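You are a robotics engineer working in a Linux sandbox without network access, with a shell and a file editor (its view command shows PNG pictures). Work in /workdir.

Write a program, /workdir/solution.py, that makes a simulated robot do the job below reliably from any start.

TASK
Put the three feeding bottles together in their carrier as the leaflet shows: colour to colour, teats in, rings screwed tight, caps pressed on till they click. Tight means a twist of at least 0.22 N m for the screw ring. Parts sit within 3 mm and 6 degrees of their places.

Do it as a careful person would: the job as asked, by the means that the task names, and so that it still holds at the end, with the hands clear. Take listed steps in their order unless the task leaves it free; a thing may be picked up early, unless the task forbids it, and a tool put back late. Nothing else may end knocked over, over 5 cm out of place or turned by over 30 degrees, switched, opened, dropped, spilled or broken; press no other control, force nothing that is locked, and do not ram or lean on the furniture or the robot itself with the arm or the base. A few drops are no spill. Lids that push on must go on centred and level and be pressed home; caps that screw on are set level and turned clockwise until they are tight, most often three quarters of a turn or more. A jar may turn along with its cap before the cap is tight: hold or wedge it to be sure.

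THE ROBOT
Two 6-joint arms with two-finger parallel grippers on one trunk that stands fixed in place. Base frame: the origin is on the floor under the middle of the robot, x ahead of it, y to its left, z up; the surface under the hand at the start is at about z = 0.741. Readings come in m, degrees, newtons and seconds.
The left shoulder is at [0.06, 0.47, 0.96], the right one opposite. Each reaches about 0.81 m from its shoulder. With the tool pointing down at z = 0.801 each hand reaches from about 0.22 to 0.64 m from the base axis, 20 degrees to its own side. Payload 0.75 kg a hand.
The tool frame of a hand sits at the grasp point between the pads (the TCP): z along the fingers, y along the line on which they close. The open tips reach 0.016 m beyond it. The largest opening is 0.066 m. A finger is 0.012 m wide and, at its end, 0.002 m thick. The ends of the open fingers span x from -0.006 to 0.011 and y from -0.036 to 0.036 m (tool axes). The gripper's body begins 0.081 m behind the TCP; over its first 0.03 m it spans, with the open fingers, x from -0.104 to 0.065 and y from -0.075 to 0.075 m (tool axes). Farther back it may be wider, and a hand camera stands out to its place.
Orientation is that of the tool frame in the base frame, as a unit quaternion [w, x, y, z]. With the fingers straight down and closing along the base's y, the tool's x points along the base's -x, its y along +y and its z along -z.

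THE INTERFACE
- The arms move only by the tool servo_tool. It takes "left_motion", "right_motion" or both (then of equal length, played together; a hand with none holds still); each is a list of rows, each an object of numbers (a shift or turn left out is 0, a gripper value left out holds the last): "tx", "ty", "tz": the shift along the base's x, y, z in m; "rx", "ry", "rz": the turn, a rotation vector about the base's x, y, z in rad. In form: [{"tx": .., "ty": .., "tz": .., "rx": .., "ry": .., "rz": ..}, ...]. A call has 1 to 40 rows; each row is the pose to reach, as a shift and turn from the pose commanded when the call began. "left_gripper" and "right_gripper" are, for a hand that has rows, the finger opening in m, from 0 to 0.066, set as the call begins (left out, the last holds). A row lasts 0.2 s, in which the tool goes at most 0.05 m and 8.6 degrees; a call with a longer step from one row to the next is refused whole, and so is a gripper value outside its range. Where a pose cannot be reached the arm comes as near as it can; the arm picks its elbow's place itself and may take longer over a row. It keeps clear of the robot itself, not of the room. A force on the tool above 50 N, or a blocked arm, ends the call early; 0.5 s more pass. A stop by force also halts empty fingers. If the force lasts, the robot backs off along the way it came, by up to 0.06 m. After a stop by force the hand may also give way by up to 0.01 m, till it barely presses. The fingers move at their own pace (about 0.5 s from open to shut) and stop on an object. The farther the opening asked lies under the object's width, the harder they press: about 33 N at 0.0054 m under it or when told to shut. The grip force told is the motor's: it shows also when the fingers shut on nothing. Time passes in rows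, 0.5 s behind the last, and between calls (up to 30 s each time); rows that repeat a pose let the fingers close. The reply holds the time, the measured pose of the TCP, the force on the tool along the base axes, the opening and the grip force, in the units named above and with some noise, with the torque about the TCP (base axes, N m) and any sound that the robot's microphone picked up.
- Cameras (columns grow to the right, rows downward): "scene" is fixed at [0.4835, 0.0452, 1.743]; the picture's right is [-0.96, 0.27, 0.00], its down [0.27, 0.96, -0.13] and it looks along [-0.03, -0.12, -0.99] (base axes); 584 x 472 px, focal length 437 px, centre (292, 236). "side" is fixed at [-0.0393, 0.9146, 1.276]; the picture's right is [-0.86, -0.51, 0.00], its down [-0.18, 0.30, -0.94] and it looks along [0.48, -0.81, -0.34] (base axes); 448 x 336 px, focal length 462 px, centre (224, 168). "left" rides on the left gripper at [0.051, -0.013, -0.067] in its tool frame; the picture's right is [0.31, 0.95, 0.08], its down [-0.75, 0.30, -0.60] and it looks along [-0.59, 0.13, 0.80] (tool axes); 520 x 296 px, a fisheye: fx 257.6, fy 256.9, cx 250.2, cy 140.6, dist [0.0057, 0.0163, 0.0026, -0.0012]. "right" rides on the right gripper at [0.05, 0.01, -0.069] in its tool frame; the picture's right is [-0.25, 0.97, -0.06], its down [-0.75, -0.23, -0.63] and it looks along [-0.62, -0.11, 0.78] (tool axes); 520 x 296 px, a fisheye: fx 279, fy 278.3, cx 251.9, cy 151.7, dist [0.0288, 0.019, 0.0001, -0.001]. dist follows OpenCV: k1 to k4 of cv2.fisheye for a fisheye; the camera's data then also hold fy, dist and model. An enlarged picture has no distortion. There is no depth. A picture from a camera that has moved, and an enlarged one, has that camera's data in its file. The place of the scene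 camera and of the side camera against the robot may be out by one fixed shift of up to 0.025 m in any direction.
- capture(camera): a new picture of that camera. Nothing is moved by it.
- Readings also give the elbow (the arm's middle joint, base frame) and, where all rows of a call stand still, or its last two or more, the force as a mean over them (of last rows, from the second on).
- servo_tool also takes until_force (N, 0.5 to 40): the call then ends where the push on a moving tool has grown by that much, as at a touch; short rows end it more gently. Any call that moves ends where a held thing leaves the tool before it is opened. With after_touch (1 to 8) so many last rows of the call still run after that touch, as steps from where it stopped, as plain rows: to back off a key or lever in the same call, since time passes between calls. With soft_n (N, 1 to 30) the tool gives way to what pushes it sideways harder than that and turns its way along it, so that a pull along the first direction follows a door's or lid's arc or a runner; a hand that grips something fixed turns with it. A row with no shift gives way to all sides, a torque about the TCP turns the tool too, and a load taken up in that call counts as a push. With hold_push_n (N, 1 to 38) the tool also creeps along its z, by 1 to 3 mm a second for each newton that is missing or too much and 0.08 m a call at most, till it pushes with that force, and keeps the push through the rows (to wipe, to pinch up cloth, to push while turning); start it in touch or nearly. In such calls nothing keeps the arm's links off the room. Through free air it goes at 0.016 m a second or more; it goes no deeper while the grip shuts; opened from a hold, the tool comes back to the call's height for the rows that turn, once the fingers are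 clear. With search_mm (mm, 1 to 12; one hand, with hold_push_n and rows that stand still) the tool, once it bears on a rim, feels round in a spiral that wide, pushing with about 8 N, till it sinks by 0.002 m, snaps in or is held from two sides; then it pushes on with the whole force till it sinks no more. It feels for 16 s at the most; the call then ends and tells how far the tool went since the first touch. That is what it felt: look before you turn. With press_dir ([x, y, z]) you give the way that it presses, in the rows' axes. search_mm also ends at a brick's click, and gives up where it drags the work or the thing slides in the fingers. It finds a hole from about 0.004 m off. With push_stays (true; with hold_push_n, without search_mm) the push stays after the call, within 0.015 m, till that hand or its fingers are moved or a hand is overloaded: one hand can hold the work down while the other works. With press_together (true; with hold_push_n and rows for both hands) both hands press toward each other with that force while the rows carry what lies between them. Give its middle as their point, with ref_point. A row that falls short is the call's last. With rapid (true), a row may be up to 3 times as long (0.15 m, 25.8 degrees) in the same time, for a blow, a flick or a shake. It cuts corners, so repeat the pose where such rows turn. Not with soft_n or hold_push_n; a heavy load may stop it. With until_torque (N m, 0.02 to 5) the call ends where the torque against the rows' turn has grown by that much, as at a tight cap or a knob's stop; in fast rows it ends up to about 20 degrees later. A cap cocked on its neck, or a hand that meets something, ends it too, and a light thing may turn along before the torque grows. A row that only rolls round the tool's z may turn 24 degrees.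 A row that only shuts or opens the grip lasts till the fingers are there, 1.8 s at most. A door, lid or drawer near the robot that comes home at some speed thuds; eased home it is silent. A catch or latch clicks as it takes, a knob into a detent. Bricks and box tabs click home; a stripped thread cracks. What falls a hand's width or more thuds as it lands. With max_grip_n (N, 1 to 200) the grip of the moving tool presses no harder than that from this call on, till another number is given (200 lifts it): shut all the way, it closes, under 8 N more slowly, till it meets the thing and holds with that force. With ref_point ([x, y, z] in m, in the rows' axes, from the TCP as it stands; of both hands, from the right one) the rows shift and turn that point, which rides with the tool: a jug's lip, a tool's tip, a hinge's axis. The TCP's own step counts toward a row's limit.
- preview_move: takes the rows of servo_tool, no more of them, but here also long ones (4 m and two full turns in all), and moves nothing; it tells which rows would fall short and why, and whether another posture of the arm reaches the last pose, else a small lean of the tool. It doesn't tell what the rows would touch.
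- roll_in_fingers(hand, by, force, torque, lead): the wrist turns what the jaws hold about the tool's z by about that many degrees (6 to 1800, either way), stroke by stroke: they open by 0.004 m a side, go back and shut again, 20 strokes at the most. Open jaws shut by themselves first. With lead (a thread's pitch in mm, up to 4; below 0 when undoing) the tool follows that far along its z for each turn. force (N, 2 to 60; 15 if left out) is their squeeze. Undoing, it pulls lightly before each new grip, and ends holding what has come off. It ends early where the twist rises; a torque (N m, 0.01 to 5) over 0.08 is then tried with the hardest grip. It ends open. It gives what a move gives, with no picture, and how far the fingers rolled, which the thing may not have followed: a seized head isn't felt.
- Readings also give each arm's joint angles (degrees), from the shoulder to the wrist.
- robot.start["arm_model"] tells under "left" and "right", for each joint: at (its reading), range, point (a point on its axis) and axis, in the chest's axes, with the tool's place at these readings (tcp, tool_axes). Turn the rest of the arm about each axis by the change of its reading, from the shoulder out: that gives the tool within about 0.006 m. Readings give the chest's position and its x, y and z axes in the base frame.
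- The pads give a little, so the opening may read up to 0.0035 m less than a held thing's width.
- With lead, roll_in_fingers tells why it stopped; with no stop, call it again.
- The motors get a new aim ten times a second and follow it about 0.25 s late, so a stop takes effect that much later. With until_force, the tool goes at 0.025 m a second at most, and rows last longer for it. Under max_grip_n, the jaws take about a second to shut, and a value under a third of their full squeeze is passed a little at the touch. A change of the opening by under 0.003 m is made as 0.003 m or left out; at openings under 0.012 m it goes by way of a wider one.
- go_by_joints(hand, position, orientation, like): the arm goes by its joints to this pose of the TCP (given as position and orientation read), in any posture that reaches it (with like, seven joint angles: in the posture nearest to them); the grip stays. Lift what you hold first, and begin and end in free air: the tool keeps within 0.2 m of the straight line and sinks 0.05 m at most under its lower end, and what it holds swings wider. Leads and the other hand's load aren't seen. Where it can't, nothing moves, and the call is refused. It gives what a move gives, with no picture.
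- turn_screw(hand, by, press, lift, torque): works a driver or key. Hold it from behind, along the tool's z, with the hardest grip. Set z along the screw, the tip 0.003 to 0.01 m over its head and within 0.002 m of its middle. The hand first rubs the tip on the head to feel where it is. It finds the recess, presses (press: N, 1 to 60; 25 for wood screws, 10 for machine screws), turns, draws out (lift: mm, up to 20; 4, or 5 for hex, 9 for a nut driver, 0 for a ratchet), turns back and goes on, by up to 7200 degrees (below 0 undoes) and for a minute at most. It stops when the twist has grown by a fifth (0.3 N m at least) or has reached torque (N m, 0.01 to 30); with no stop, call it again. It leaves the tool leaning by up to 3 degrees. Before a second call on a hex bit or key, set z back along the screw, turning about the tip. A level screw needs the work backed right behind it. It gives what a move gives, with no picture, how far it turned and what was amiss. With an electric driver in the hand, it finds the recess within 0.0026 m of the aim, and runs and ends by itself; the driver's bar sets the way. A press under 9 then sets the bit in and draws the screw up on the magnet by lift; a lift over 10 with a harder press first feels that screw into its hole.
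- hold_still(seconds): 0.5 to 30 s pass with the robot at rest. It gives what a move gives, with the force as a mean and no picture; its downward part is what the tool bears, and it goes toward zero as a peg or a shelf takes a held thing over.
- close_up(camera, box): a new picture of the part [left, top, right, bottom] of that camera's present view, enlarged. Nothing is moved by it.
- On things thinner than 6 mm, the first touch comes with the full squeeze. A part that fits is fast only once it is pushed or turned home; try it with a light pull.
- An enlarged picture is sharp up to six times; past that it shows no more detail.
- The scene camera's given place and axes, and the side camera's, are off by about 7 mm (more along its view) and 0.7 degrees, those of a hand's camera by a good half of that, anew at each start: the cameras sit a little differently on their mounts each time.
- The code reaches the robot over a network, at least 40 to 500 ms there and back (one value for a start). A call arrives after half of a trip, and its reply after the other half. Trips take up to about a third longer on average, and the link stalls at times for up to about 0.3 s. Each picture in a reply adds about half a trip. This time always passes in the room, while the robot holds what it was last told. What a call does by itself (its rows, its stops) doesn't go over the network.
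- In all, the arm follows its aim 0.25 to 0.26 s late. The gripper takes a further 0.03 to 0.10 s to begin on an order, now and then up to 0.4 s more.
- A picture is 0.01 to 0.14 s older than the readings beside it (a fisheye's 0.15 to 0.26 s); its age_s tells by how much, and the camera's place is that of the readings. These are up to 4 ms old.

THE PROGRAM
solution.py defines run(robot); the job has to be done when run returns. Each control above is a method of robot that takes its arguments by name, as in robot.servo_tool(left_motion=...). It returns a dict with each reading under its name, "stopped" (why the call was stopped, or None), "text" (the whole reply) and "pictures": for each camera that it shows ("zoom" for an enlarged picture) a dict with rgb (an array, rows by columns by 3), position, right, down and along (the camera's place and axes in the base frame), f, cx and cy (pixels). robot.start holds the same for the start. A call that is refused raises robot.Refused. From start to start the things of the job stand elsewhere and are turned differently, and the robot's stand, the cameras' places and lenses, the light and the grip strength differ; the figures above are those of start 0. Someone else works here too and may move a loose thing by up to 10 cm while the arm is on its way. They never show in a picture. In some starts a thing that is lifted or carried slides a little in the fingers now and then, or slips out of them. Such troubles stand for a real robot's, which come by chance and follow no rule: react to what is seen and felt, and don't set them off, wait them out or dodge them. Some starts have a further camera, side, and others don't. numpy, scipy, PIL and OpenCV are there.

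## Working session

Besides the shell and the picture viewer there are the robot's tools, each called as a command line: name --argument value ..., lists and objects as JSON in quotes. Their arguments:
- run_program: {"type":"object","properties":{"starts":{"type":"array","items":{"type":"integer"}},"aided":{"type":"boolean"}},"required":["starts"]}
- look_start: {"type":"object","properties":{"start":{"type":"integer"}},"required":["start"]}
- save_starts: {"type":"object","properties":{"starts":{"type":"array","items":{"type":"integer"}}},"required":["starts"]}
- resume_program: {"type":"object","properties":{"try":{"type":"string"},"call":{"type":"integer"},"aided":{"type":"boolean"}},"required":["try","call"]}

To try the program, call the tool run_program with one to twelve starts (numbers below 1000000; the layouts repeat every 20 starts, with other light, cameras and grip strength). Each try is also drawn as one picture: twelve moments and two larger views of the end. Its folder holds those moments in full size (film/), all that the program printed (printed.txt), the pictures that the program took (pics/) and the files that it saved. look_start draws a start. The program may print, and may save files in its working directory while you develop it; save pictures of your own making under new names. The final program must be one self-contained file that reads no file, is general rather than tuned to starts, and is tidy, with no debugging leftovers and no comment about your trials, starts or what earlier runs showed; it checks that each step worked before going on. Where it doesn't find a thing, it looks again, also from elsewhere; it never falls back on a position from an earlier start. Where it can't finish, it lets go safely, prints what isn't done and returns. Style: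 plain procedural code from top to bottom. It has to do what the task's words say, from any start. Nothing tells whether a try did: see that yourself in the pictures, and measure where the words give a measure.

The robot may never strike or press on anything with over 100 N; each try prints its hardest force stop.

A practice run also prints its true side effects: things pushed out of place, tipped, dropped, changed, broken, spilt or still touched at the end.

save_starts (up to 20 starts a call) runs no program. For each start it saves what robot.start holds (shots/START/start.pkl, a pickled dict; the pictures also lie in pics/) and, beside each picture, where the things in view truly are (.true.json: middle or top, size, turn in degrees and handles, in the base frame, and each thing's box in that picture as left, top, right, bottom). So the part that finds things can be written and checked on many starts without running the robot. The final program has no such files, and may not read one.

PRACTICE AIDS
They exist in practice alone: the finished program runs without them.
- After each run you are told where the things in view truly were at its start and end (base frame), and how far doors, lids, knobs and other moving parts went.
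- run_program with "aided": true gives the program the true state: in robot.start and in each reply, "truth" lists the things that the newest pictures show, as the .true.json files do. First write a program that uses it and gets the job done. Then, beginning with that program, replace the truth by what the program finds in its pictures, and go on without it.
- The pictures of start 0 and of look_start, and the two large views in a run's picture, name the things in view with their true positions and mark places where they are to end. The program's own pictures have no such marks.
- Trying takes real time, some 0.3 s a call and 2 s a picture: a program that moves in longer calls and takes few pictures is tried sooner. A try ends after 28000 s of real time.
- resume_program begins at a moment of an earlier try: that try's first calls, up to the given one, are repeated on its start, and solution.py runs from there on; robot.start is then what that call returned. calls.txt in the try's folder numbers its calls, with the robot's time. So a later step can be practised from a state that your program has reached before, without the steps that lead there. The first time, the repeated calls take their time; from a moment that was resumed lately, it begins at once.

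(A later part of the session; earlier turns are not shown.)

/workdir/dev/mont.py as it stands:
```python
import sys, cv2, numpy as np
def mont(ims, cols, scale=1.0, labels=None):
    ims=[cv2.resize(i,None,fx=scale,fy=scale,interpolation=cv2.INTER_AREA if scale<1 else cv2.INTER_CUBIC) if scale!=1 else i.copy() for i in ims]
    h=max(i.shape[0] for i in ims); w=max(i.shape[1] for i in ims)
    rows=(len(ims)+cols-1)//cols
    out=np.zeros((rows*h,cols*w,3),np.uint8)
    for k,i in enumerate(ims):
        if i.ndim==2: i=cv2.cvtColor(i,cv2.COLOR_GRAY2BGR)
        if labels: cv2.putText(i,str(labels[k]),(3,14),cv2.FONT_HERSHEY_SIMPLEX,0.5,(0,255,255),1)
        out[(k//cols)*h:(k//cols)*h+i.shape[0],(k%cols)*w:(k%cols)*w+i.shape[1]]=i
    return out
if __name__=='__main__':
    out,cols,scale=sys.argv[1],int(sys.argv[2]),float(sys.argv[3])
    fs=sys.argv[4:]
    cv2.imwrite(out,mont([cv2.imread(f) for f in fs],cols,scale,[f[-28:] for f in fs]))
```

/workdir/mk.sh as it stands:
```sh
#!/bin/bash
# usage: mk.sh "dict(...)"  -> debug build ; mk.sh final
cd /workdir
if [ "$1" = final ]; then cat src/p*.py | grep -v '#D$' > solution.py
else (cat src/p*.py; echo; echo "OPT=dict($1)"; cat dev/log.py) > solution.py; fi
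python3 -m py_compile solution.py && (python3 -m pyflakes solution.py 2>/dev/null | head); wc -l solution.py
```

```bash
cd /workdir; cat src/p6*; cat dev/rec.sh; cat sb.sh; dev/rec.sh 048_start214 170 | tail -120
```

```text
# ---------------------------------------------------------------- room to move

HAND_BOXES = np.array([[[-104, -75, -112], [66, 75, -81]], [[-135, -75, -260], [66, 75, -112]]]) * MM
HAND_POINTS = np.vstack([np.column_stack(grid(*map(np.linspace, *box, (8, 7, 2)))) for box in HAND_BOXES])
CAMERA_RADIUS = 17 * MM
TRAY_RIM = 11 * MM
LEAFLET_SLOPE = 1.45
ELBOW_ROOM = 20 * MM


def leaflet_points(job):
    """Points of the leaflet, which slopes up and away from its foot."""
    cells, eye, origin = CELLS[::3, ::3][job.table.leaflet[::3, ::3]], job.overview.pose[:3, 3], job.carrier.pose[:3, 3]
    if len(cells) < 20:
        return np.zeros((0, 3))
    distances = norm(cells - origin, axis=1)
    foot = cells[distances < distances.min() + 0.03].mean(0)
    away = (foot - origin) / norm(foot - origin)
    behind = (cells - origin) @ away - distances.min() + 0.01
    along = LEAFLET_SLOPE * behind / (eye[2] - LEAFLET_SLOPE * (eye - cells) @ away)
    points = cells + along[:, None] * (eye - cells)
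    return points[(behind > 0) & (norm(points - foot, axis=1) < 0.42)]


def skin_points(job, things):
    return np.vstack([np.zeros((0, 3)), *(apply(thing.pose, job.size * thing.shape.skin) for thing in things)])


def headroom(arm, points):
    """How far each set of points is clear of the table, and of the stand that bears the arms."""
    beyond = points - (ROUGH_BASE + arm.errors[6:9] + STAND_EDGE)
    return np.minimum(points[..., 2], np.maximum(beyond[..., 0], beyond[..., 2])).min(-1)


def hand_things(job, arm, gaps):
    """The fingers, at one gap or several, and what they hold, in the tool's frame."""
    held = [copy_of(arm.held, arm.hold)] if arm.held else []
    return [finger for gap in np.atleast_1d(gaps) for finger in fingers(job, np.eye(4), gap)] + held


def crowding(job, arm, tools, gap, touching=None):
    """For each tool pose, how badly the hand and what it holds lack room: 0 with room enough, 1 in touch.
    The fingers and what they hold may touch the things named, and then also the table."""
    others = [thing for thing in job.things if thing is not arm.held and thing not in (touching or [])]
    points = np.vstack([job.leaflet, skin_points(job, job.trays + others)])
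    middle = tools[:, :3, 3].mean(0)
    near = norm(points - middle, axis=1) < norm(tools[:, :3, 3] - middle, axis=1).max() + 0.24
    points = apply(inv(tools), np.vstack([points[near], middle - Z])).astype(np.float32)
    everything = np.concatenate([points, apply(inv(tools), skin_points(job, touching or []))], 1)
    camera = camera_in_tool(arm)[:3, 3]
    rooms = [norm(everything - camera, axis=-1).min(1) - CAMERA_RADIUS,
             headroom(arm, apply(tools, camera[None])) - TRAY_FLOOR - CAMERA_RADIUS,
             headroom(arm, apply(tools, HAND_POINTS)) - TRAY_FLOOR,
             *(np.maximum(low - everything, everything - high).max(-1).min(1) for low, high in HAND_BOXES)]
    for thing in hand_things(job, arm, gap):
        clear = headroom(arm, apply(tools, skin_points(job, [thing])))
        rooms += [distance_to_thing(job, thing, points).min(1),
                  clear - TRAY_RIM if touching is None else ELBOW_ROOM + 4 * clear]
    return (np.maximum(1 - np.array(rooms) / ELBOW_ROOM, 0) ** 3).sum(0)


def within_reach(arm, pose):
    """The pose, drawn in toward the shoulder as far as it takes to reach it."""
    inward = -turn(Z, bearing(pose[:3, 3] - arm.shoulder))[:3, 0]
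    poses = shift(np.outer(np.arange(0, 0.3, 4 * MM), inward)) @ pose
    return poses[np.argmax(strain(arm, poses) < 0.9)]


def best_of(job, arm, tools, costs, gap, touching=None):
    """The best of the tool poses, once their costs are raised by their strain and their lack of room."""
    rolls = joints_for(arm, tools)[:, 5]
    costs = costs + strain(arm, tools) + 0.03 * abs(rolls - joints_now(job, arm)[5]) + (abs(rolls) > 160 * DEG)
    best = Record(cost=np.inf, arm=arm, index=0, tool=tools[0])
    for batch in np.array_split(np.argsort(costs), len(costs) // 40 + 1)[:20]:
        if costs[batch[0]] < best.cost:
            totals = costs[batch] + 4 * crowding(job, arm, tools[batch], gap, touching)
            if totals.min() < best.cost:
                best.cost, best.index = totals.min(), batch[totals.argmin()]
                best.tool = tools[best.index]
    return best


def whim(job, count=1):
    """Random costs, so that a step that has failed is tried in another way."""
    return min(job.retries, 3) * job.chance.uniform(0, 0.3, count)


def travel(job, arm, goal, gap=None):
    """Takes the hand to the goal, over whatever stands in the way; an empty hand takes on the gap."""
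    gap = None if arm.held else gap
    ends = tool_now(job, arm), goal
    best = Record(cost=np.inf)
    for height in np.arange(min(end[2, 3] for end in ends), 0.34, 0.03):
        route = [within_reach(arm, raised(end, height - end[2, 3])) for end in ends if height > end[2, 3]] + [goal]
        path = path_through(arm, [ends[0], *route], 0.02)
        lengths = norm(np.diff(np.vstack([ends[0][:3, 3], path[:, :3, 3]]), axis=0), axis=1) + 3 * MM
        lack = lengths @ crowding(job, arm, path, max(gap or 0, gap_now(job, arm)))
        if 20 * lack + lengths.sum() < best.cost:
            best = Record(cost=20 * lack + lengths.sum(), route=route, lack=lack)
        if lengths.sum() >= best.cost:
            break
    if best.lack > 0.004: print('      travel lack %.3f' % best.lack)  #D
    go(job, arm, best.route, 0.03 if arm.held else 0.04, gap=gap)


def sight_share(job, arm, tools, thing, gap):
    """For each tool pose, how much of a thing the hand's camera sees."""
    points = skin_points(job, [thing])
    points = points[::len(points) // 30]
    lens = Record(**{**vars(arm.last_view), "pose": camera_in_tool(arm)})
    local = apply(inv(tools), points)
    rays = unit(lens.pose[:3, 3] - local)
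    others = [other for other in job.things if other not in (thing, arm.held, job.carrier, *stack_under(job, thing))]
    seen = (in_picture(lens, pixels(lens, local)).ravel()
            & unblocked(job, np.vstack(local), np.vstack(rays), hand_things(job, arm, gap))
            & unblocked(job, np.tile(points, (len(tools), 1)), np.vstack(rays @ inv(tools[:, :3, :3])), others))
    return seen.reshape(len(tools), -1).mean(1)


def viewpoint(job, arm, anchor, thing, gap):
    """A pose a little back from the anchor, with room enough, from which the hand's camera sees most of a thing;
    it looks aslant at one that may have tumbled."""
    *offsets, tilts = grid([-0.03, 0, 0.025, 0.05, 0.09, 0.14], [0, -0.04, 0.04, -0.08, 0.08],
                           [-0.03, -0.055, -0.085], np.array([0, 20, 40]) * DEG)
    offsets = np.column_stack(offsets)
    tools = anchor @ turn(Y, tilts) @ shift(offsets)
    steepness = unit((tools @ camera_in_tool(arm))[:, :3, 3] - middle_of(job, thing))[:, 2]
    costs = (4 * norm(offsets * [1.5, 1.5, 1], axis=1) + 0.5 * tilts + whim(job, len(tools))
             + 8 * thing.tumbled * np.maximum(steepness - 0.87, 0)
             + 3 * np.maximum(0.95 - sight_share(job, arm, tools, thing, gap), 0) ** 1.5)
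    return best_of(job, arm, tools, costs, gap).tool


# ---------------------------------------------------------------- where to grip and where to work

POCKET_FLOOR = 8 * MM
# What a part is set on, and how far up that it comes to rest.
SEATS = {"teat": ("bottle", 90.3 * MM), "ring": ("bottle", 93.5 * MM), "cap": ("ring", 17 * MM)}
THREAD_PITCH, THREAD_LENGTH = 3 * MM, 6 * MM
QUARTERS = ALL_ROUND[::6]
TILTS = np.r_[0, 8, 16, 23, 29, 35, 42, 52, 62, 69, 90:181:15, -16, -29, -42, -52, -62, -69, -90:-180:-15] * DEG
CARRIER_WALLS = [*shift(np.column_stack(grid([-113, -39, 39, 113], 0, 22)) * MM) @ QUARTERS[1],
                 *shift(np.column_stack(grid([-78, 0, 78], [-35.5, 35.5], 22)) * MM)]
# Where the fingertips may grip a thing: poses, their cost, the width there in mm and the steepest tilt in degrees.
SITES = {
    "carrier": [(wall @ QUARTERS[::2], 8 * norm(wall[:2, 3]), 22, 47) for wall in CARRIER_WALLS],
    "bottle": [(raised(QUARTERS, 58 * MM), 0, 52, 180), (raised(QUARTERS, 68 * MM), 0.5, 52, 180),
               (raised(ALL_ROUND, 88 * MM), 2, 43, 110), (raised(QUARTERS, 22 * MM), 2.5, 52, 180)],
    "teat": [(raised(ALL_ROUND, 32 * MM), 0, 11.2, 95), (raised(ALL_ROUND, 8 * MM), 1.5, 40, 180)],
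    "ring": [(raised(ALL_ROUND, 8.5 * MM), 0, 51, 180), (raised(ALL_ROUND, 18 * MM), 0.6, 51, 75)],
    "cap": [(raised(ALL_ROUND, 11 * MM), 0, 49.7, 180), (raised(ALL_ROUND, 17 * MM), 0.2, 49.7, 180)],
}
# The turns that leave a thing alike, how hard it is gripped, and the least gap at which it is still in the fingers.
GRIPS = {
    "carrier": Record(spins=QUARTERS[:1], force=200, least=6 * MM, soft=False),
    "bottle": Record(spins=QUARTERS, force=200, least=28 * MM, soft=False),
    "teat": Record(spins=ALL_ROUND, force=9, least=3 * MM, soft=True),
    "ring": Record(spins=ALL_ROUND, force=200, least=34 * MM, soft=False),
    "cap": Record(spins=ALL_ROUND, force=11, least=34 * MM, soft=True),
}
REGRASP_COST = 1.5
MEETING_POINT = np.array([0.38, 0, 0.3])


def part_of(job, kind, pocket):
    return next(part for part in job.parts if (part.kind, part.pocket) == (kind, pocket))


def scaled(job, poses):
    return shift((job.size - 1) * poses[..., :3, 3]) @ poses


def seat_of(job, part):
    """The pose in which a part is to be let go."""
    if part.kind == "bottle":
        place = (COLOURS.index(part.pocket) - 1) * POCKET_PITCH * MM * X + POCKET_FLOOR * Z
        return job.carrier.pose @ shift(job.size * place)
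    kind, height = SEATS[part.kind]
    return part_of(job, kind, part.pocket).pose @ shift(job.size * height * Z)


def place_of(job, part):
    """Where a part that is aboard sits: on its seat, or lower by the turns that it has had."""
    return raised(seat_of(job, part), -min(THREAD_PITCH * part.turned / (360 * DEG), THREAD_LENGTH))


def gripping(sites, tilts):
    """The tool poses that grip at sites, closing along their y, tilted about it from straight down their z."""
    return sites @ turn(Y, np.pi - tilts) @ shift(-PAD)


def reach_cost(arm, points, tilts):
    """How awkward it is for an arm to get to points with the best of these outward tilts."""
    sites = shift(points) @ turn(Z, bearing(points - arm.shoulder))
    return np.min([strain(arm, gripping(sites, tilt)) + tilt ** 2 for tilt in tilts], axis=0)


def ready_arms(job):
    return [arm for arm in job.arms if arm.mounted]


def nearest_arm(arms, thing):
    return min(arms, key=lambda arm: norm((thing.pose[:3, 3] - arm.shoulder)[:2]))


def too_steep(thing, tilts):
    """Whether the hand is tilted too far against a thing's axis to put the thing on its place."""
    return abs(tilts) > (47 if thing.kind in ("bottle", "carrier") else 75) * DEG


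def opening_for(width):
    return min(width + 23 * MM, WIDE_OPEN)


def grasps(job, arm, thing, target):
    """For each of a thing's sets of sites, the arm's best grasp there: easy now, and also at the target if possible."""
    for sites, cost, width, steepest in SITES[thing.kind]:
        numbers, tilts = grid(range(len(sites)), TILTS[abs(TILTS) <= steepest * DEG])
        holds = gripping(scaled(job, sites)[numbers], tilts)
        tools, width = thing.pose @ holds, job.size * width * MM
        placings = raised(target, 0.04) @ GRIPS[thing.kind].spins[:, None] @ holds
        rolls = joints_for(arm, placings)[..., 5] - joints_for(arm, tools)[:, 5]
        later = (strain(arm, placings) + 9 * (abs(rolls) > np.pi)).min(0) + 9 * too_steep(thing, tilts)
        if thing is job.carrier:
            later += 4 * crowding(job, arm, target @ holds, opening_for(width), [thing])
        else:
            later = np.minimum(later, REGRASP_COST) + np.minimum(strain(arm, raised(tools, 0.06)), 2) / 2
        now = (cost + whim(job) + whim(job, len(tools))
               + (np.minimum(tilts ** 2, abs(tilts)) + (np.pi - lean(tools)) ** 2) / 2)
        plan = best_of(job, arm, tools, now + later + 99 * (lean(tools) < 115 * DEG), [opening_for(width), width],
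                       [thing, *stack_under(job, thing)])
        plan.width = width
        yield plan


def plan_grasp(job, thing, target):
    """The arm and the tool pose that take a thing most easily; the arm notes how wide the thing is there."""
    plan = min((plan for arm in ready_arms(job) for plan in grasps(job, arm, thing, target)),
               key=lambda plan: plan.cost)
    print('   grasp', plan.arm.side, 'cost %.2f tilt %.0f strain %.2f crowd %.2f' % (plan.cost, 180 - lean(plan.tool) / DEG, strain(plan.arm, plan.tool), crowding(job, plan.arm, plan.tool[None], opening_for(plan.width), [thing])[0]), 'site %.0f hold %.0f' % ((inv(thing.pose) @ plan.tool @ shift(PAD))[2, 3] * 1000, 180 - lean(inv(thing.pose) @ plan.tool) / DEG), (joints_for(plan.arm, plan.tool) / DEG).round())  #D
    if plan.cost > 9:
        raise Setback(f"no hand can get at the {name_of(thing)}")
    plan.arm.width = plan.width
    return plan.arm, plan.tool


def stack_under(job, part):
    """The other parts that are aboard in the same pocket."""
    return [other for other in job.things if other.aboard and other.pocket == part.pocket and other is not part]


def plan_rest(job, arm):
    """A pose on a free spot of the table for the held part, from which some hand can take it to its place:
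    upright if this hand can do that, or else lying so that the next grasp can come from its top's side."""
    part, grip = arm.held, GRIPS[arm.held.kind]
    spots = CELLS[::8, ::8][smoothed(job.table.bare, cv2.MORPH_ERODE, 0.1)[::8, ::8]]
    room = distance_to_feet(job, job.trays + [thing for thing in job.things if thing is not part], spots)
    near = np.flatnonzero((room > 0.05) & (norm(spots - arm.shoulder * [1, 1, 0], axis=1) < 0.56))
    if not near.size:
        raise Setback(f"there is no free spot for the {name_of(part)}")
    leans = np.r_[0, TUMBLED_LEANS[part.kind]] * DEG
    attitudes = turn(Y, leans)[:, None] @ grip.spins
    attitudes = attitudes[range(len(leans)), lean(attitudes @ inv(arm.hold)).argmax(1)]
    spot, heading, rest = grid(near, range(len(ALL_ROUND)), range(len(leans)))
    places = shift(spots[spot]) @ ALL_ROUND[heading]
    tools = places @ resting(job, part, attitudes)[rest] @ inv(arm.hold)
    next_tools = gripping(raised(places, 0.04), -45 * DEG * (leans[rest] > 0))
    onward = np.min([strain(other, next_tools) + reach_cost(other, seat_of(job, part)[:3, 3] + 0.06 * Z, TILTS[:7])
                     for other in ready_arms(job)], axis=0)
    costs = (2 * leans[rest] + (np.pi - lean(tools)) ** 2 / 2 + np.minimum(onward, 3)
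             + 20 * np.maximum(0.12 - room[spot], 0) + norm(spots[spot] - part.pose[:3, 3], axis=1))
    return best_of(job, arm, tools, costs, opening_for(arm.width), []).tool @ arm.hold


def plan_handover(job, giver):
    """The tool poses of the hand that holds a ring or cap and of the other one, which takes it from its top's side."""
    taker = other_arm(job, giver)
    heading, slant, spin, quarter = grid([-30, 0, 30], range(30, 91, 15), range(0, 360, 15), [-90, 90])
    poses = (shift(MEETING_POINT) @ turn(Z, bearing(taker.shoulder - giver.shoulder) + heading * DEG)
             @ turn(Y, slant * DEG) @ turn(Z, spin * DEG))
    sites = turn(Z, bearing(inv(giver.hold)[:3, 1]) - np.pi / 2 + quarter * DEG) @ SITES[giver.held.kind][0][0][0]
    giving, taking = poses @ inv(giver.hold), poses @ gripping(scaled(job, sites), 0)
    costs = 0
    for arm, tools in ((giver, giving), (taker, taking), (taker, taking @ shift(-0.1 * Z))):
        wrist = joints_for(arm, tools)[:, 3:] - [0, 70 * DEG, 0]
        costs += strain(arm, tools) + (np.pi - lean(tools)) ** 2 + wrist ** 2 @ [0.3, 1, 0.1]
    print('   handover cost %.2f' % costs.min(), *[(joints_for(a, t[costs.argmin()]) / DEG).round() for a, t in ((giver, giving), (taker, taking))])  #D
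    return giving[costs.argmin()], taking[costs.argmin()]


def work_cost(job, poses):
    """For each pose of the carrier, how awkward the work that is left would be there."""
    tops = apply(poses, job.size * (np.outer([-1, 0, 1], POCKET_PITCH * MM * X) + 0.16 * Z))
    bringers = [arm for arm in job.arms if any(part.pocket and nearest_arm(job.arms, part) is arm for part in job.things)]
    costs = [reach_cost(arm, tops, TILTS[:4]) for arm in bringers]
    costs.append(np.min([reach_cost(arm, tops, [0]) for arm in ready_arms(job)], axis=0))
    return np.max(costs, axis=(0, 2))


def slide_way(job):
    """The poses through which the carrier slides, in a bow past the trays, to a bare spot where the work is easy."""
    carrier = job.carrier
    under = distance_to_feet(job, [carrier], CELLS) < 0.03
    free = (job.table.bare | under) & (floor_at(job, CELLS) == 0) & (CELLS[..., 0] > STAND_EDGE[0] + 0.01)
    inside, outside = (cv2.distanceTransform(mask.astype(np.uint8), cv2.DIST_L2, 5) for mask in (free, ~free))
    cramp = np.maximum(1 - (inside - outside) * CELL / 0.035, 0) ** 2
    edge = job.size * carrier.shape.skin[carrier.shape.skin[:, 2] < 3 * MM][::2]

    def poses(moves):
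        return shift(moves * [1, 1, 0]) @ carrier.pose @ turn(Z, moves[..., 2])

    offsets = CELLS[::3, ::3][free[::3, ::3]] - carrier.pose[:3, 3]
    offsets = offsets[norm(offsets, axis=1) < 0.45]
    ends = np.vstack([offsets + angle * Z for angle in np.arange(-90, 91, 15) * DEG])
    costs = (work_cost(job, poses(ends)) + norm(ends * [0.5, 0.5, 0.15], axis=1)
             + at_cells(cramp, apply(poses(ends), edge)).max(-1))
    end, aside, angle = grid(np.argsort(costs)[:150], np.linspace(-0.09, 0.09, 9), np.linspace(-45, 45, 7) * DEG)
    bows = aside[:, None] * turn(Z, bearing(ends[end]))[:, :3, 1] + np.outer(angle, Z)
    shares = np.linspace(0, 1, 13)[1:, None, None]
    ways = poses(shares * ends[end] + 4 * shares * (1 - shares) * bows)
    cramps = at_cells(cramp, apply(ways, edge)).max(-1)
    best = np.argmin(costs[end] + cramps.max(0) + cramps.mean(0) + norm(bows * [0.5, 0.5, 0.15], axis=1))
    print('   slide', ends[end[best]] * [1000, 1000, 1 / DEG], bows[best] * [1000, 1000, 1 / DEG], 'work %.2f' % work_cost(job, ways[-1:, best])[0], 'clear', (35 - 35 * cramps[:, best] ** .5).round())  #D
    return ways[:, best]
#!/bin/bash
# condensed story of a run
for f in runs/$1*/out.txt; do echo "#### $f"; grep -E "^Setback|attitudes|handover|grasp|set down|missing|^====|down \[|Traceback|Error|stopped: [a-z]" $f | sed -E 's/^.* ([a-z]+ [0-9.# ]*next [0-9.]+ missing.*)/  \1/; s/\[ *-?[0-9]+\. [-0-9. ]*\]$//; s/ +/ /g' | cut -c1-${2:-110} | uniq; done
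#!/bin/bash
# sb.sh RUN [lines before] [max]
for f in runs/$1*/out.txt; do echo "######## $f"; grep -m${3:-99} -B${2:-4} -E "^Setback|Traceback" $f | cut -c1-140; done
#### runs/048_start214/out.txt
 r 0.97 r 0.98 r 0.95 c 0.86 c 0.88 c 0.88 missing []
==== pink ring call 267 t 435
 grasp right cost 0.51 tilt 16 strain 0.00 crowd 0.09 site 8 hold 16 
Setback: TEST DROP pink ring
 ring 0.95#0 next 0.00 missing []
==== pink ring call 289 t 464
 attitudes [(0.91, 1, 90), (0.91, 1, 89), (0.77, 1, 98), (0.66, 1, 68), (0.62, 158, 144), (0.55, 162, 83)]
 grasp right cost 0.06 tilt 8 strain 0.00 crowd 0.00 site 8 hold 8 
 down [-0.4 -0.1 -0.9] lean 1.1
 r 0.98 r 0.94 c 0.85 c 0.86 c 0.88 missing []
==== blue ring call 395 t 657
 grasp right cost 0.19 tilt 16 strain 0.00 crowd 0.03 site 8 hold 16 
Setback: TEST DROP blue ring
 ring 0.68#3 next 0.47 missing []
==== blue ring call 417 t 686
 attitudes [(0.67, 90, -150), (0.67, 90, -150), (0.66, 90, -150), (0.66, 90, -150), (0.41, 88, 23), (0.39, 91, 26)]
 grasp right cost 4.91 tilt 44 strain 0.00 crowd 0.30 site 8 hold 90 
 handover cost 2.47 [ 47. 19. 73. 33. 57. -60.] 
 down [ 0.2 -0.4 -1. ] lean 1.3
 r 0.96 c 0.85 c 0.83 c 0.88 missing []
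==== green ring call 538 t 909
 grasp right cost 0.19 tilt 23 strain 0.00 crowd 0.00 site 8 hold 23 
Setback: TEST DROP green ring
 ring 0.97#0 next 0.00 missing []
==== green ring call 560 t 939
 attitudes [(0.96, 1, 89), (0.96, 1, 83), (0.96, 1, 82), (0.73, 1, 67), (0.66, 176, -56), (0.59, 165, 108)]
 grasp right cost 0.22 tilt 15 strain 0.00 crowd 0.00 site 8 hold 16 
 down [-0.2 -0.6 -0.4] lean 0.4
 c 0.80 c 0.84 c 0.86 missing []
==== pink cap call 666 t 1135
 grasp right cost 0.04 tilt 8 strain 0.00 crowd 0.00 site 11 hold 8 
Setback: TEST DROP pink cap
 cap 0.72#38 next 0.51 missing []
==== pink cap call 688 t 1168
 attitudes [(0.65, 118, 138), (0.64, 118, 138), (0.64, 118, 138), (0.64, 118, 138), (0.64, 118, 138), (0.63, 118, 138)]
 grasp right cost 2.42 tilt 28 strain 0.00 crowd 0.00 site 11 hold 90 
 handover cost 2.74 [40. 22. 80. 62. 61. 79.] 
 set down at [320. 280. 0.] lean 0
 grasp left cost 0.22 tilt 23 strain 0.00 crowd 0.00 site 11 hold 23 
 down [ 0.5 0. -0.7] lean 1.6
==== blue cap call 769 t 1307
 grasp right cost 0.42 tilt 16 strain 0.00 crowd 0.07 site 11 hold 16 
Setback: TEST DROP blue cap
 cap 0.80#0 next 0.00 missing []
==== blue cap call 791 t 1337
 attitudes [(0.71, 179, -130), (0.7, 164, -114), (0.69, 179, -84), (0.69, 179, -133), (0.68, 165, -107), (0.65, 179, -97)]
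 grasp right cost 3.03 tilt 31 strain 0.00 crowd 0.02 site 11 hold 150 
 handover cost 6.47 [ 42. 28. 103. 128. 72. 31.] 
 down [-0.4 0.1 0. ] lean 1.9
Setback: the blue cap hasn't clicked home
 c 0.89 missing []
==== blue cap call 861 t 1448
==== green cap call 872 t 1464
 grasp right cost 1.19 tilt 29 strain 0.00 crowd 0.14 site 16 hold 29 
Setback: TEST DROP green cap
 cap 0.77#0 next 0.00 missing []
==== green cap call 895 t 1504
 attitudes [(0.75, 179, -126), (0.74, 179, -127), (0.73, 179, -126), (0.71, 165, -93), (0.69, 165, -85), (0.64, 165, -84)]
 grasp right cost 2.94 tilt 29 strain 0.00 crowd 0.00 site 11 hold 150 
 handover cost 6.92 [ 39. 31. 97. 120. 77. -131.] 
Setback: the green cap doesn't sit in the fingers as it should
 missing []
==== green cap call 920 t 1559
 handover cost 6.91 [ 39. 31. 97. 120. 77. -131.] 
Setback: the green cap doesn't sit in the fingers as it should
 missing []
==== green cap call 930 t 1574
 handover cost 6.93 [ 39. 31. 97. 120. 77. -131.] 
Setback: the green cap doesn't sit in the fingers as it should
 missing []
==== green cap call 940 t 1588
 handover cost 6.97 [ 39. 31. 97. 120. 78. -131.] 
Setback: the green cap doesn't sit in the fingers as it should
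 set down at [ 240. -160. 26.] lean 100
```

```bash
cd /workdir; grep -n -A14 "handover cost 6.92" runs/048_start214/out.txt | cut -c1-200; echo ......; grep -n -B42 "hasn't clicked home" runs/048_start214/out.txt | cut -c1-220
```

```text
476:   handover cost 6.92 [  39.   31.   97.  120.   77. -131.] [-43.  19.  75. -39.  59. -47.]
477-    #913 fit held cap sup 0.34 share 0.66 d[ 0.1  0.   0.3 -0.1 -0.   0. ] E[ 0.5 -0.5 -0. ] tilt 48/46
478-    #913 fit held cap sup 0.34 share 0.66 d[ 0.1 -0.   0.6 -0.  -0.3  0. ] E[ 0.5 -0.3  0.1] tilt 48/45
479-    #913 fit held cap sup 0.36 share 0.70 d[ 0.3  0.1  0.3 -0.8  2.7  2.7] E[ 0.1 -0.2 -0.4] tilt 48/48
480-Setback: the green cap doesn't sit in the fingers as it should
481-     at call 913
482-   tray 0.96#1 0.94#0 next 0.00    #920 fit carrier+ sup 0.77 share 0.73 d[0.1 0.  0.  0.  0.  0. ] E[-0.2 -0.8  0. ] tilt 0/0 yaw 0
483- missing []
484-==== green cap call 920 t 1559
485-    #921 fit held cap sup 0.55 share 0.66 d[ 1.6  0.1  0.8  0.   0.  -0. ] E[0.2 0.6 0.6] tilt 154/149
486-    #921 fit held cap sup 0.56 share 0.66 d[ 1.7  0.1  1.1  0.   0.8 -0. ] E[0.2 0.5 0.2] tilt 154/149
487-    #921 fit held cap sup 0.52 share 0.74 d[2.1 0.2 0.3 0.7 7.8 1.7] E[-0.7 -0.8  0.1] tilt 154/156
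488-   handover cost 6.91 [  39.   31.   97.  120.   77. -131.] [-43.  19.  75. -39.  59. -47.]
489-    #923 fit held cap sup 0.37 share 0.66 d[ 0.  -0.2  0.1 -0.   0.3 -0. ] E[ 1.  -1.6  0.3] tilt 51/46
490-    #923 fit held cap sup 0.36 share 0.66 d[ 0.1 -0.2  0.3 -0.   1.1 -0. ] E[ 0.9 -1.4  0.2] tilt 51/47
......
397-    #808 fit held cap sup 0.58 share 0.81 d[-0.8 -0.1  0.5  0.  -0.9  0. ] E[ 0.4  0.4 -1. ] tilt 45/47
398-    #808 fit held cap sup 0.57 share 0.79 d[-1.  -0.2  0.7  0.2 -0.8  0.4] E[ 0.2  0.7 -0.9] tilt 45/46
399-    #810 fit held cap sup 0.55 share 0.59 d[-0.7 -1.5 -0.5  0.5 -1.5  4.3] E[-0.3 -1.5 -1.3] tilt 45/46
400-    #810 fit held cap sup 0.58 share 0.60 d[ 0.6 -4.4 -2.6  1.3 -1.   1.1] E[ 1.  -4.4 -3.5] tilt 45/45
401-    #810 fit held cap sup 0.58 share 0.59 d[-0.9 -2.8 -1.   2.7 -4.4  3.9] E[-0.4 -2.7 -1.8] tilt 45/44
402-    #812 fit held cap sup 0.56 share 0.62 d[-0.2 -0.4 -0.3  0.9 -0.5  1.5] E[-0.4 -1.9 -1.7] tilt 45/45
403-    #812 fit held cap sup 0.56 share 0.61 d[ 0.7 -1.6 -1.3  0.9  0.   0.3] E[ 0.5 -3.1 -2.6] tilt 45/45
404-    #812 fit held cap sup 0.58 share 0.60 d[-0.1 -1.7 -1.1  3.3 -0.4  2. ] E[-0.3 -3.2 -2.5] tilt 45/43
405-      [814]  off[ 0.3  0.3 -2.2  0.4  0.2 -0.1] F[-4.  5. -1.] T-0.11 g65.8
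406-      gap 46.2 force 9
407-    #820 fit held cap sup 0.69 share 0.76 d[ 0.4  0.1  0.9  0.1  1.9 -0. ] E[-0.2  0.  -1.1] tilt 45/45
408-   place cost 0.13 [-58.  39.  66.  -1.  75. -31.]
409-   place cost 0.13 [-58.  39.  66.  -1.  75. -31.]
410-    #822 fit held cap sup 0.74 share 0.76 d[-0.1  0.   0.4  0.1  0.9 -0. ] E[-0.2  0.  -0.9] tilt 4/1
411-    #822 fit carrier+ sup 0.75 share 0.28 d[ 0.7 -0.5  0.   0.   0.  -0.1] E[0.3 0.3 0. ] tilt 0/0 yaw -0
412-    #822 fit ring+ sup 0.74 share 0.94 d[-0.4  0.1 -0.  -0.   0.1  0. ] E[0.3 0.1 0.1] tilt 0/0
413-      top 0.80 share 0.92
414- (-1.6 0.9 8.3|3) (-1.0 -0.3 6.1|2) (-0.9 -0.4 2.3|2) (-0.7 -1.1 -0.4|2)
415-    #828 fit held cap sup 0.69 share 0.76 d[-0.6 -0.1  0.7 -0.1  0.9  0. ] E[-0.8  0.1 -0.1] tilt 3/1
416-    #828 fit carrier+ sup 0.74 share 0.33 d[-0.7  0.7  0.   0.   0.   0.3] E[ 0.1 -0.6  0. ] tilt 0/0 yaw 0
417-    #828 fit ring+ sup 0.71 share 0.28 d[-0.3 -0.  -0.1  0.1  0.1  0. ] E[ 0.2 -0.6  0. ] tilt 0/0
418-      top 0.78 share 0.28
419- (-1.3 -0.2 17.4|2) (-1.0 -0.1 12.8|2) (-0.8 0.0 6.5|2) (-0.0 -0.2 2.1|1) (0.5 -0.5 0.8|3)
420-    #834 fit held cap sup 0.76 share 0.76 d[-0.4 -0.   0.2 -0.1  1.   0. ] E[-0.1  0.7 -0.4] tilt 3/2
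421-      down [-0.4  0.1  0. ] lean 1.9
422-    #839 fit carrier+ sup 0.63 share 0.34 d[ 0.5 -0.3  0.   0.   0.  -0.1] E[ 0.1 -0.   0. ] tilt 0/0 yaw -0
423-    #839 fit cap sup 0.50 share 0.79 d[-0.4  0.3 -0.9  0.4  0.9 -0.1] E[-0.3  0.3 -0.3] tilt 0/1
424-    #839 fit cap sup 0.53 share 0.79 d[-0.2  0.3 -0.9  1.1  4.5 -0.2] E[-0.2  0.3 -0.3] tilt 0/5
425-    #839 fit cap sup 0.48 share 0.79 d[-0.3 -0.1 -1.8  0.7 -3.8 -0.1] E[-0.3 -0.1 -1.2] tilt 0/4
426-      miss [ 0.5  0.2 -0.9] lean 1.0
427-    #841 fit carrier+ sup 0.66 share 0.37 d[-0.   0.1  0.   0.   0.  -0.1] E[-0.  -0.1  0. ] tilt 0/0 yaw -0
428-    #841 fit cap+ sup 0.63 share 0.76 d[-0.7 -0.1 -0.6 -0.   0.4  0. ] E[-0.1  0.1  0. ] tilt 0/0
429-      top 0.59 share 0.76
430- (-0.8 -0.5 8.8|2) (-0.4 0.8 4.3|2) (-0.1 0.2 0.1|2)
431-      [846] push 6 roll -31 off[0.9 0.1 1.3 0.1 0.1 0.1] F[ 2. -2. 10.] T-0.02 g12.8
432-      [847] stopped: ; heard: snap
433-      [847] push 11 roll -31 off[ 1.  -0.3  0.1  0.3 -0.4 -0.2] F[ 2. -4. 15.] T-0.01 g12.8
434-    #851 fit carrier+ sup 0.63 share 0.37 d[0.4 0.1 0.  0.  0.  0.2] E[-0.3  0.2  0. ] tilt 0/0 yaw 0
435-    #851 fit cap sup 0.48 share 0.79 d[-0.   0.2 -1.8 -1.1  0.6 -0.1] E[-0.4  1.4 -0.2] tilt 0/1
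436-    #851 fit cap sup 0.55 share 0.64 d[-0.3  0.1 -2.2 -1.4 -4.9  0.1] E[-0.6  1.3 -0.6] tilt 0/5
437-    #851 fit cap sup 0.59 share 0.61 d[-0.3 -0.1 -2.7  0.3 -7.6  0.1] E[-0.7  1.1 -1.1] tilt 0/8
438-      miss [ 0.1  0.3 -2.7] lean 7.6
439:Setback: the blue cap hasn't clicked home
```

```bash
cd /workdir; ./mk.sh final; cp solution.py final_v1.py
```

```text
1898 solution.py
```

```bash
cd /workdir; ls runs/048_start214/f91* runs/048_start214/f85*; python3 dev/mont.py v/a.png 2 1 runs/048_start214/f913*.jpg runs/048_start214/f851*.jpg; grep -n "carrier+" runs/048_start214/out.txt | awk '{print $0}' | grep -E "d\[ *-?[0-9]{2}" | head; grep -n "carrier" runs/048_start214/out.txt | grep -v "fit carrier" | head
```

```text
runs/048_start214/f851.jpg
runs/048_start214/f910.jpg
runs/048_start214/f913.jpg
465:   tray 0.96#1 0.94#0 next 0.00    #895 fit carrier+ sup 0.11 share 0.75 d[10.9 -4.5  0.   0.   0.   1.4] E[ 12.4 -20.1   0. ] tilt 0/0 yaw 0
466:    #895 fit carrier+ sup 0.78 share 0.73 d[33.9 -3.7  0.   0.   0.   1.4] E[-0.1 -0.8  0. ] tilt 0/0 yaw 0
```

View /workdir/v/a.png

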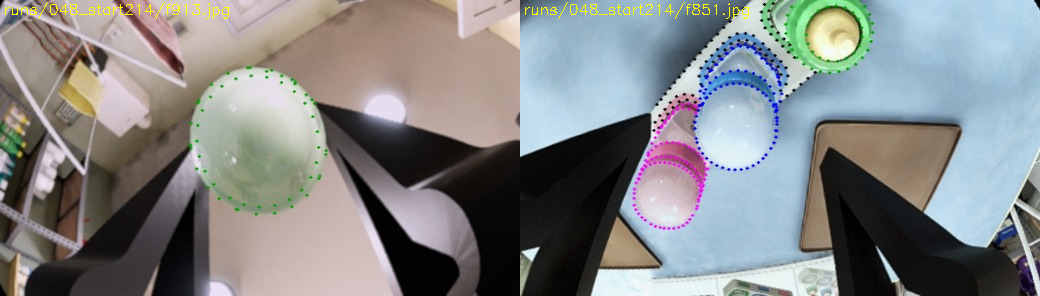

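```bash
cd /workdir; sed -n 440,466p runs/048_start214/out.txt | cut -c1-170; cat dev/log.py
```

```text
     at call 851
   tray 0.96#1 0.94#0 next 0.00    #861 fit carrier+ sup 0.79 share 0.75 d[-1.  -0.   0.   0.   0.  -0.2] E[ 0.2 -0.6  0. ] tilt 0/0 yaw -0
 c 0.89 missing []
==== blue cap call 861 t 1448
    #863 fit carrier+ sup 0.64 share 0.33 d[ 0.7 -0.4  0.   0.   0.  -0.1] E[0.2 0.2 0. ] tilt 0/0 yaw -0
    #863 fit cap+ sup 0.62 share 0.76 d[-0.7 -0.1 -0.8 -0.1  0.3  0. ] E[0.1 1.  0.8] tilt 0/0
      top 0.55 share 0.76
 (-0.6 -0.4 10.2|2) (-0.8 -0.1 4.5|2) (0.1 -0.0 0.3|2)
      [868] push 6 roll 1 off[ 0.1  0.6  0.7  0.1 -0.2 -0.1] F[-1.  2.  9.] T-0.01 g13.0
    #872 fit carrier+ sup 0.65 share 0.34 d[0.1 0.1 0.  0.  0.  0. ] E[0.  0.2 0. ] tilt 0/0 yaw -0
    #872 fit cap sup 0.64 share 0.75 d[-0.2  0.1 -1.4 -0.1 -1.6 -0.1] E[-0.1  0.3  0.2] tilt 0/2
      miss [ 0.2  0.1 -1.4] lean 1.6
==== green cap call 872 t 1464
   grasp right cost 1.19 tilt 29 strain 0.00 crowd 0.14 site 16 hold 29 [ 18.  43.  84. -40.  44.  83.]
    #875 fit cap sup 0.84 share 0.80 d[-0.2  0.2  0.   0.   0.  -0. ] E[-0.3 -0.1 -0. ] tilt 0/0
    #877 fit cap sup 0.85 share 0.81 d[-0.2  0.1  0.   0.   0.  -0. ] E[-0.5  0.1 -0. ] tilt 0/0
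      [879]  off[-0.  -0.2  0.1 -0.3 -0.4 -0. ] F[-6. -1.  2.] T-0.08 g66.0
      gap 42.9 force 8
    #882 fit held cap sup 0.76 share 0.76 d[ 1.1  0.1  0.   0.  -0.1  0. ] E[ 0.5 -0.5 -0.5] tilt 0/0
   place cost 0.18 [ 61.  40.  67.  23.  53. -61.]
      travel lack 0.610
      [884] stopped: ; heard: thud
Setback: TEST DROP green cap
     at call 885
      travel lack 0.039
   tray 0.96#1 0.94#0 next 0.00    #895 fit carrier+ sup 0.11 share 0.75 d[10.9 -4.5  0.   0.   0.   1.4] E[ 12.4 -20.1   0. ] tilt 0/0 yaw 0
    #895 fit carrier+ sup 0.78 share 0.73 d[33.9 -3.7  0.   0.   0.   1.4] E[-0.1 -0.8  0. ] tilt 0/0 yaw 0


import pickle as _pickle, time as _time, os as _os
np.set_printoptions(precision=1,suppress=True,linewidth=200)
_out=open('out.txt','w')
_say=print
D=Record(LOG=[],map=None,resumed=False,setbacks=0,truth=[],n=0,im=None,view=None,base=0,job=None,ids={})
def print(*a,**k):
    _say(*a,**k,file=_out,flush=True)
    if a and str(a[0]).startswith(('Setback','Not done','All three','While')) and 'TEST' not in a[0]: _say(str(a[0])[:130])
_KIND={'bottle carrier':'carrier','feeding bottle':'bottle','bottle teat':'teat','screw ring':'ring','teat cap':'cap'}
def _mine(x):
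    k,b,dz=D.map; c=(x['centre'][0]+1j*x['centre'][1])*k+b
    return np.array([c.real,c.imag,x['centre'][2]+dz])
def true_of(job,t):
    T=[x for x in D.truth if _KIND.get(x['name'])==t.kind]
    if not T or D.map is None: return ''
    m=middle_of(job,t); x=min(T,key=lambda x:norm(_mine(x)-m))
    return 'E%s tilt %d/%.0f'%(((m-_mine(x))*1000).round(1),x['tilt'],lean(t.pose)/DEG)+(' yaw %.0f'%((bearing(t.pose[:3,0])/DEG-np.angle(D.map[0])/DEG-x['yaw']+45)%90-45) if t.shape.angular else '')
def note_calibration(job):
    print('\nsize %.4f'%job.size,*[(a.errors[:9]*np.repeat([1/DEG,1000],[6,3])).round(1) for a in job.arms])
    T=[x for n,k,r in D.LOG[-32:] for x in r.get('truth') or [] if x['name'] in _KIND]
    if not T: return
    A=np.array([middle_of(job,t) for t in job.things]); B=np.array([min((x['centre'] for x in T if _KIND[x['name']]==t.kind),key=lambda c:norm(c[:2]-a[:2])) for t,a in zip(job.things,A)])
    a,b=A[:,:2]@[1,1j],B[:,:2]@[1,1j]; k=np.vdot(b-b.mean(),a-a.mean()); k/=abs(k)
    D.map=k,a.mean()-k*b.mean(),np.mean(A[:,2]-B[:,2]); print('map residual %.1f'%(abs(a-k*b-D.map[1]).max()*1000))
_BGR=dict(brown=(0,255,255),pink=(255,0,255),blue=(255,0,0),green=(0,160,0),yellow=(0,0,255),white=(0,0,0))
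def note_fit(job,view,things,lines,frame,before):
    if things[0].tumbled and not any(a.held is things[0] for a in job.arms): return
    if view is not D.view:
        D.view=view; D.n=len(D.LOG)-1+D.base; D.im=np.ascontiguousarray((view.rgb[...,::-1]*255).astype(np.uint8)); D.lines={}
    for l in lines: D.lines[id(l.thing)]=pixels(view,job.size*l.points,l.thing.pose),_BGR[l.thing.colour]
    im=D.im.copy()
    for P,col in D.lines.values():
        for p in P:
            if abs(p).max()<3000: cv2.circle(im,tuple(int(x) for x in np.round(p*16)),14,col,-1,cv2.LINE_AA,4)
    cv2.imwrite('f%03d.jpg'%D.n,im,[cv2.IMWRITE_JPEG_QUALITY,92])
    d=untwist(inv(frame)@things[0].pose@inv(before)@frame)*np.repeat([1000,1/DEG],3); t=things[0] if things[0].kind=='carrier' else things[-1]
    print('    #%d fit %s%s sup %.2f share %.2f d%s'%(D.n,'held ' if any(a.held is t for a in job.arms) else '',t.kind+'+'*(len(things)>1),support_of(lines),sum(l.share for l in lines if l.thing is t),d.round(1)),true_of(job,t))
def note_move(job,arm,goal,tag=''):
    r=job.reading
    print('      [%d] %s off%s F%s T%.2f g%.1f'%(len(D.LOG)-1+D.base,tag,(steps_from(goal,tool_now(job,arm))*np.repeat([1000,1/DEG],3)).round(1),np.round(r.get(arm.side+'_mean force',r[arm.side+'_wrist_force'])),r[arm.side+'_torque'][2],gap_now(job,arm)*1000))
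def note_step_down(job,arm,miss):
    print(' (%.1f %.1f %.1f|%.0f)'%(*(miss*1000),job.reading[arm.side+'_wrist_force'][2]),end='')
def _slim(job):
    keep=job.robot,job.views; job.robot=None; job.views=[]
    _pickle.dump((job,D.map),open('job%03d.pkl'%(len(D.LOG)-1+D.base),'wb')); job.robot,job.views=keep
def note_step(job,name):
    if name=='carrier' and D.map:
        for x in {x['name']:x for n,k,r in D.LOG[-8:] for x in r.get('truth') or [] if 'tray' in x['name']}.values():
            t=min(job.trays,key=lambda t:norm(t.pose[:3,3]-_mine(x))); print('tray E',((t.pose[:3,3]-_mine(x))[:2]*1000).round(1),(norm(t.pose[:3,:2],axis=0)*job.size*[250,203]-1000*np.array(x['size'][1::-1])).round(1))
    print('==== %s call %d t %.0f'%(name,len(D.LOG)-1+D.base,job.reading['t'])); _slim(job)
    if name==OPT.get('until'): raise SystemExit
def note_setback(job):
    D.setbacks+=1; print('     at call',len(D.LOG)-1+D.base); _slim(job); return D.setbacks>=OPT.get('setbacks',99)
def resume(job):
    D.job=job
    if not OPT.get('resume'): return job
    old,D.map=_pickle.load(open(OPT['resume'],'rb')); old.robot=job.robot; D.resumed=not OPT.get('survey'); D.base=int(OPT['resume'].split('job')[-1][:-4]); D.job=old
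    if 'left_position' in job.robot.start0: old.reading=job.robot.start0
    old.arms[0].errors,old.arms[1].errors,old.scene_errors=np.split(old.errors,[15,30])
    for a,b in [(old,job),*zip(old.arms,job.arms),*zip([old.carrier,*old.parts],[job.carrier,*job.parts])]:
        for k,v in vars(b).items():
            if k=='shape' or not hasattr(a,k): setattr(a,k,v)
    if OPT.get('survey'): back_off(old)
    return old
def resumed(job):
    r=D.resumed; D.resumed=False; return r
_put_on=put_on; D.drops={}; _rng=np.random.default_rng(OPT.get('seed',1))
def put_on(job,arm,part):
    n=D.drops.get(name_of(part),0)
    if n<OPT.get('drops',{}).get(part.kind,0):
        D.drops[name_of(part)]=n+1; make_way_for(job,arm)
        way=(seat_of(job,part)-part.pose)[:3,3]*[1,1,0]; s=_rng.uniform(0,0.6)
        goal=within_reach(arm,shift(way*s+_rng.uniform(.04,.12)*Z)@tool_now(job,arm)@turn(_rng.normal(size=3)*[1,1,0]*OPT.get('tip',12)*DEG))
        travel(job,arm,goal); arm.held=None
        servo(job,arm,np.outer([1,2,3],np.r_[unit(way)*.015,0,0,0]),0.066); set_gap(job,arm,0); arm.held=part; D.setbacks=job.retries=-1
        raise Setback('TEST DROP '+name_of(part))
    _put_on(job,arm,part)
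MOST_SETBACKS+=200*bool(OPT.get('drops'))
_run=run
def run(robot):
    start=robot.start
    if OPT.get('resume'): start=_pickle.load(open(_os.path.dirname(OPT['resume'])+'/log.pkl','rb'))[0][2]
    LOG=D.LOG; LOG.append(('start',{},start))
    def wrap(name):
        def f(**kw):
            r=getattr(robot,name)(**kw); LOG.append((name,kw,r)); D.truth=r.get('truth') or D.truth
            if r.get('stopped') or r.get('heard'): print('      [%d] stopped: %s; heard: %s'%(len(LOG)-1+D.base,(r.get('stopped') or '')[:150],r.get('heard')))
            return r
        return f
    proxy=Record(start=start,start0=robot.start,Refused=robot.Refused,**{n:wrap(n) for n in('servo_tool','capture','close_up','hold_still','preview_move','go_by_joints')})
    try:
        _run(proxy)
        proxy.capture(camera='scene')
    except SystemExit: pass
    except Exception:
        import traceback; print(traceback.format_exc()); raise
    finally:
        _pickle.dump(LOG,open('log.pkl','wb')); _say('cpu %.0f s, calls %d'%(_time.process_time(),len(LOG)))
```

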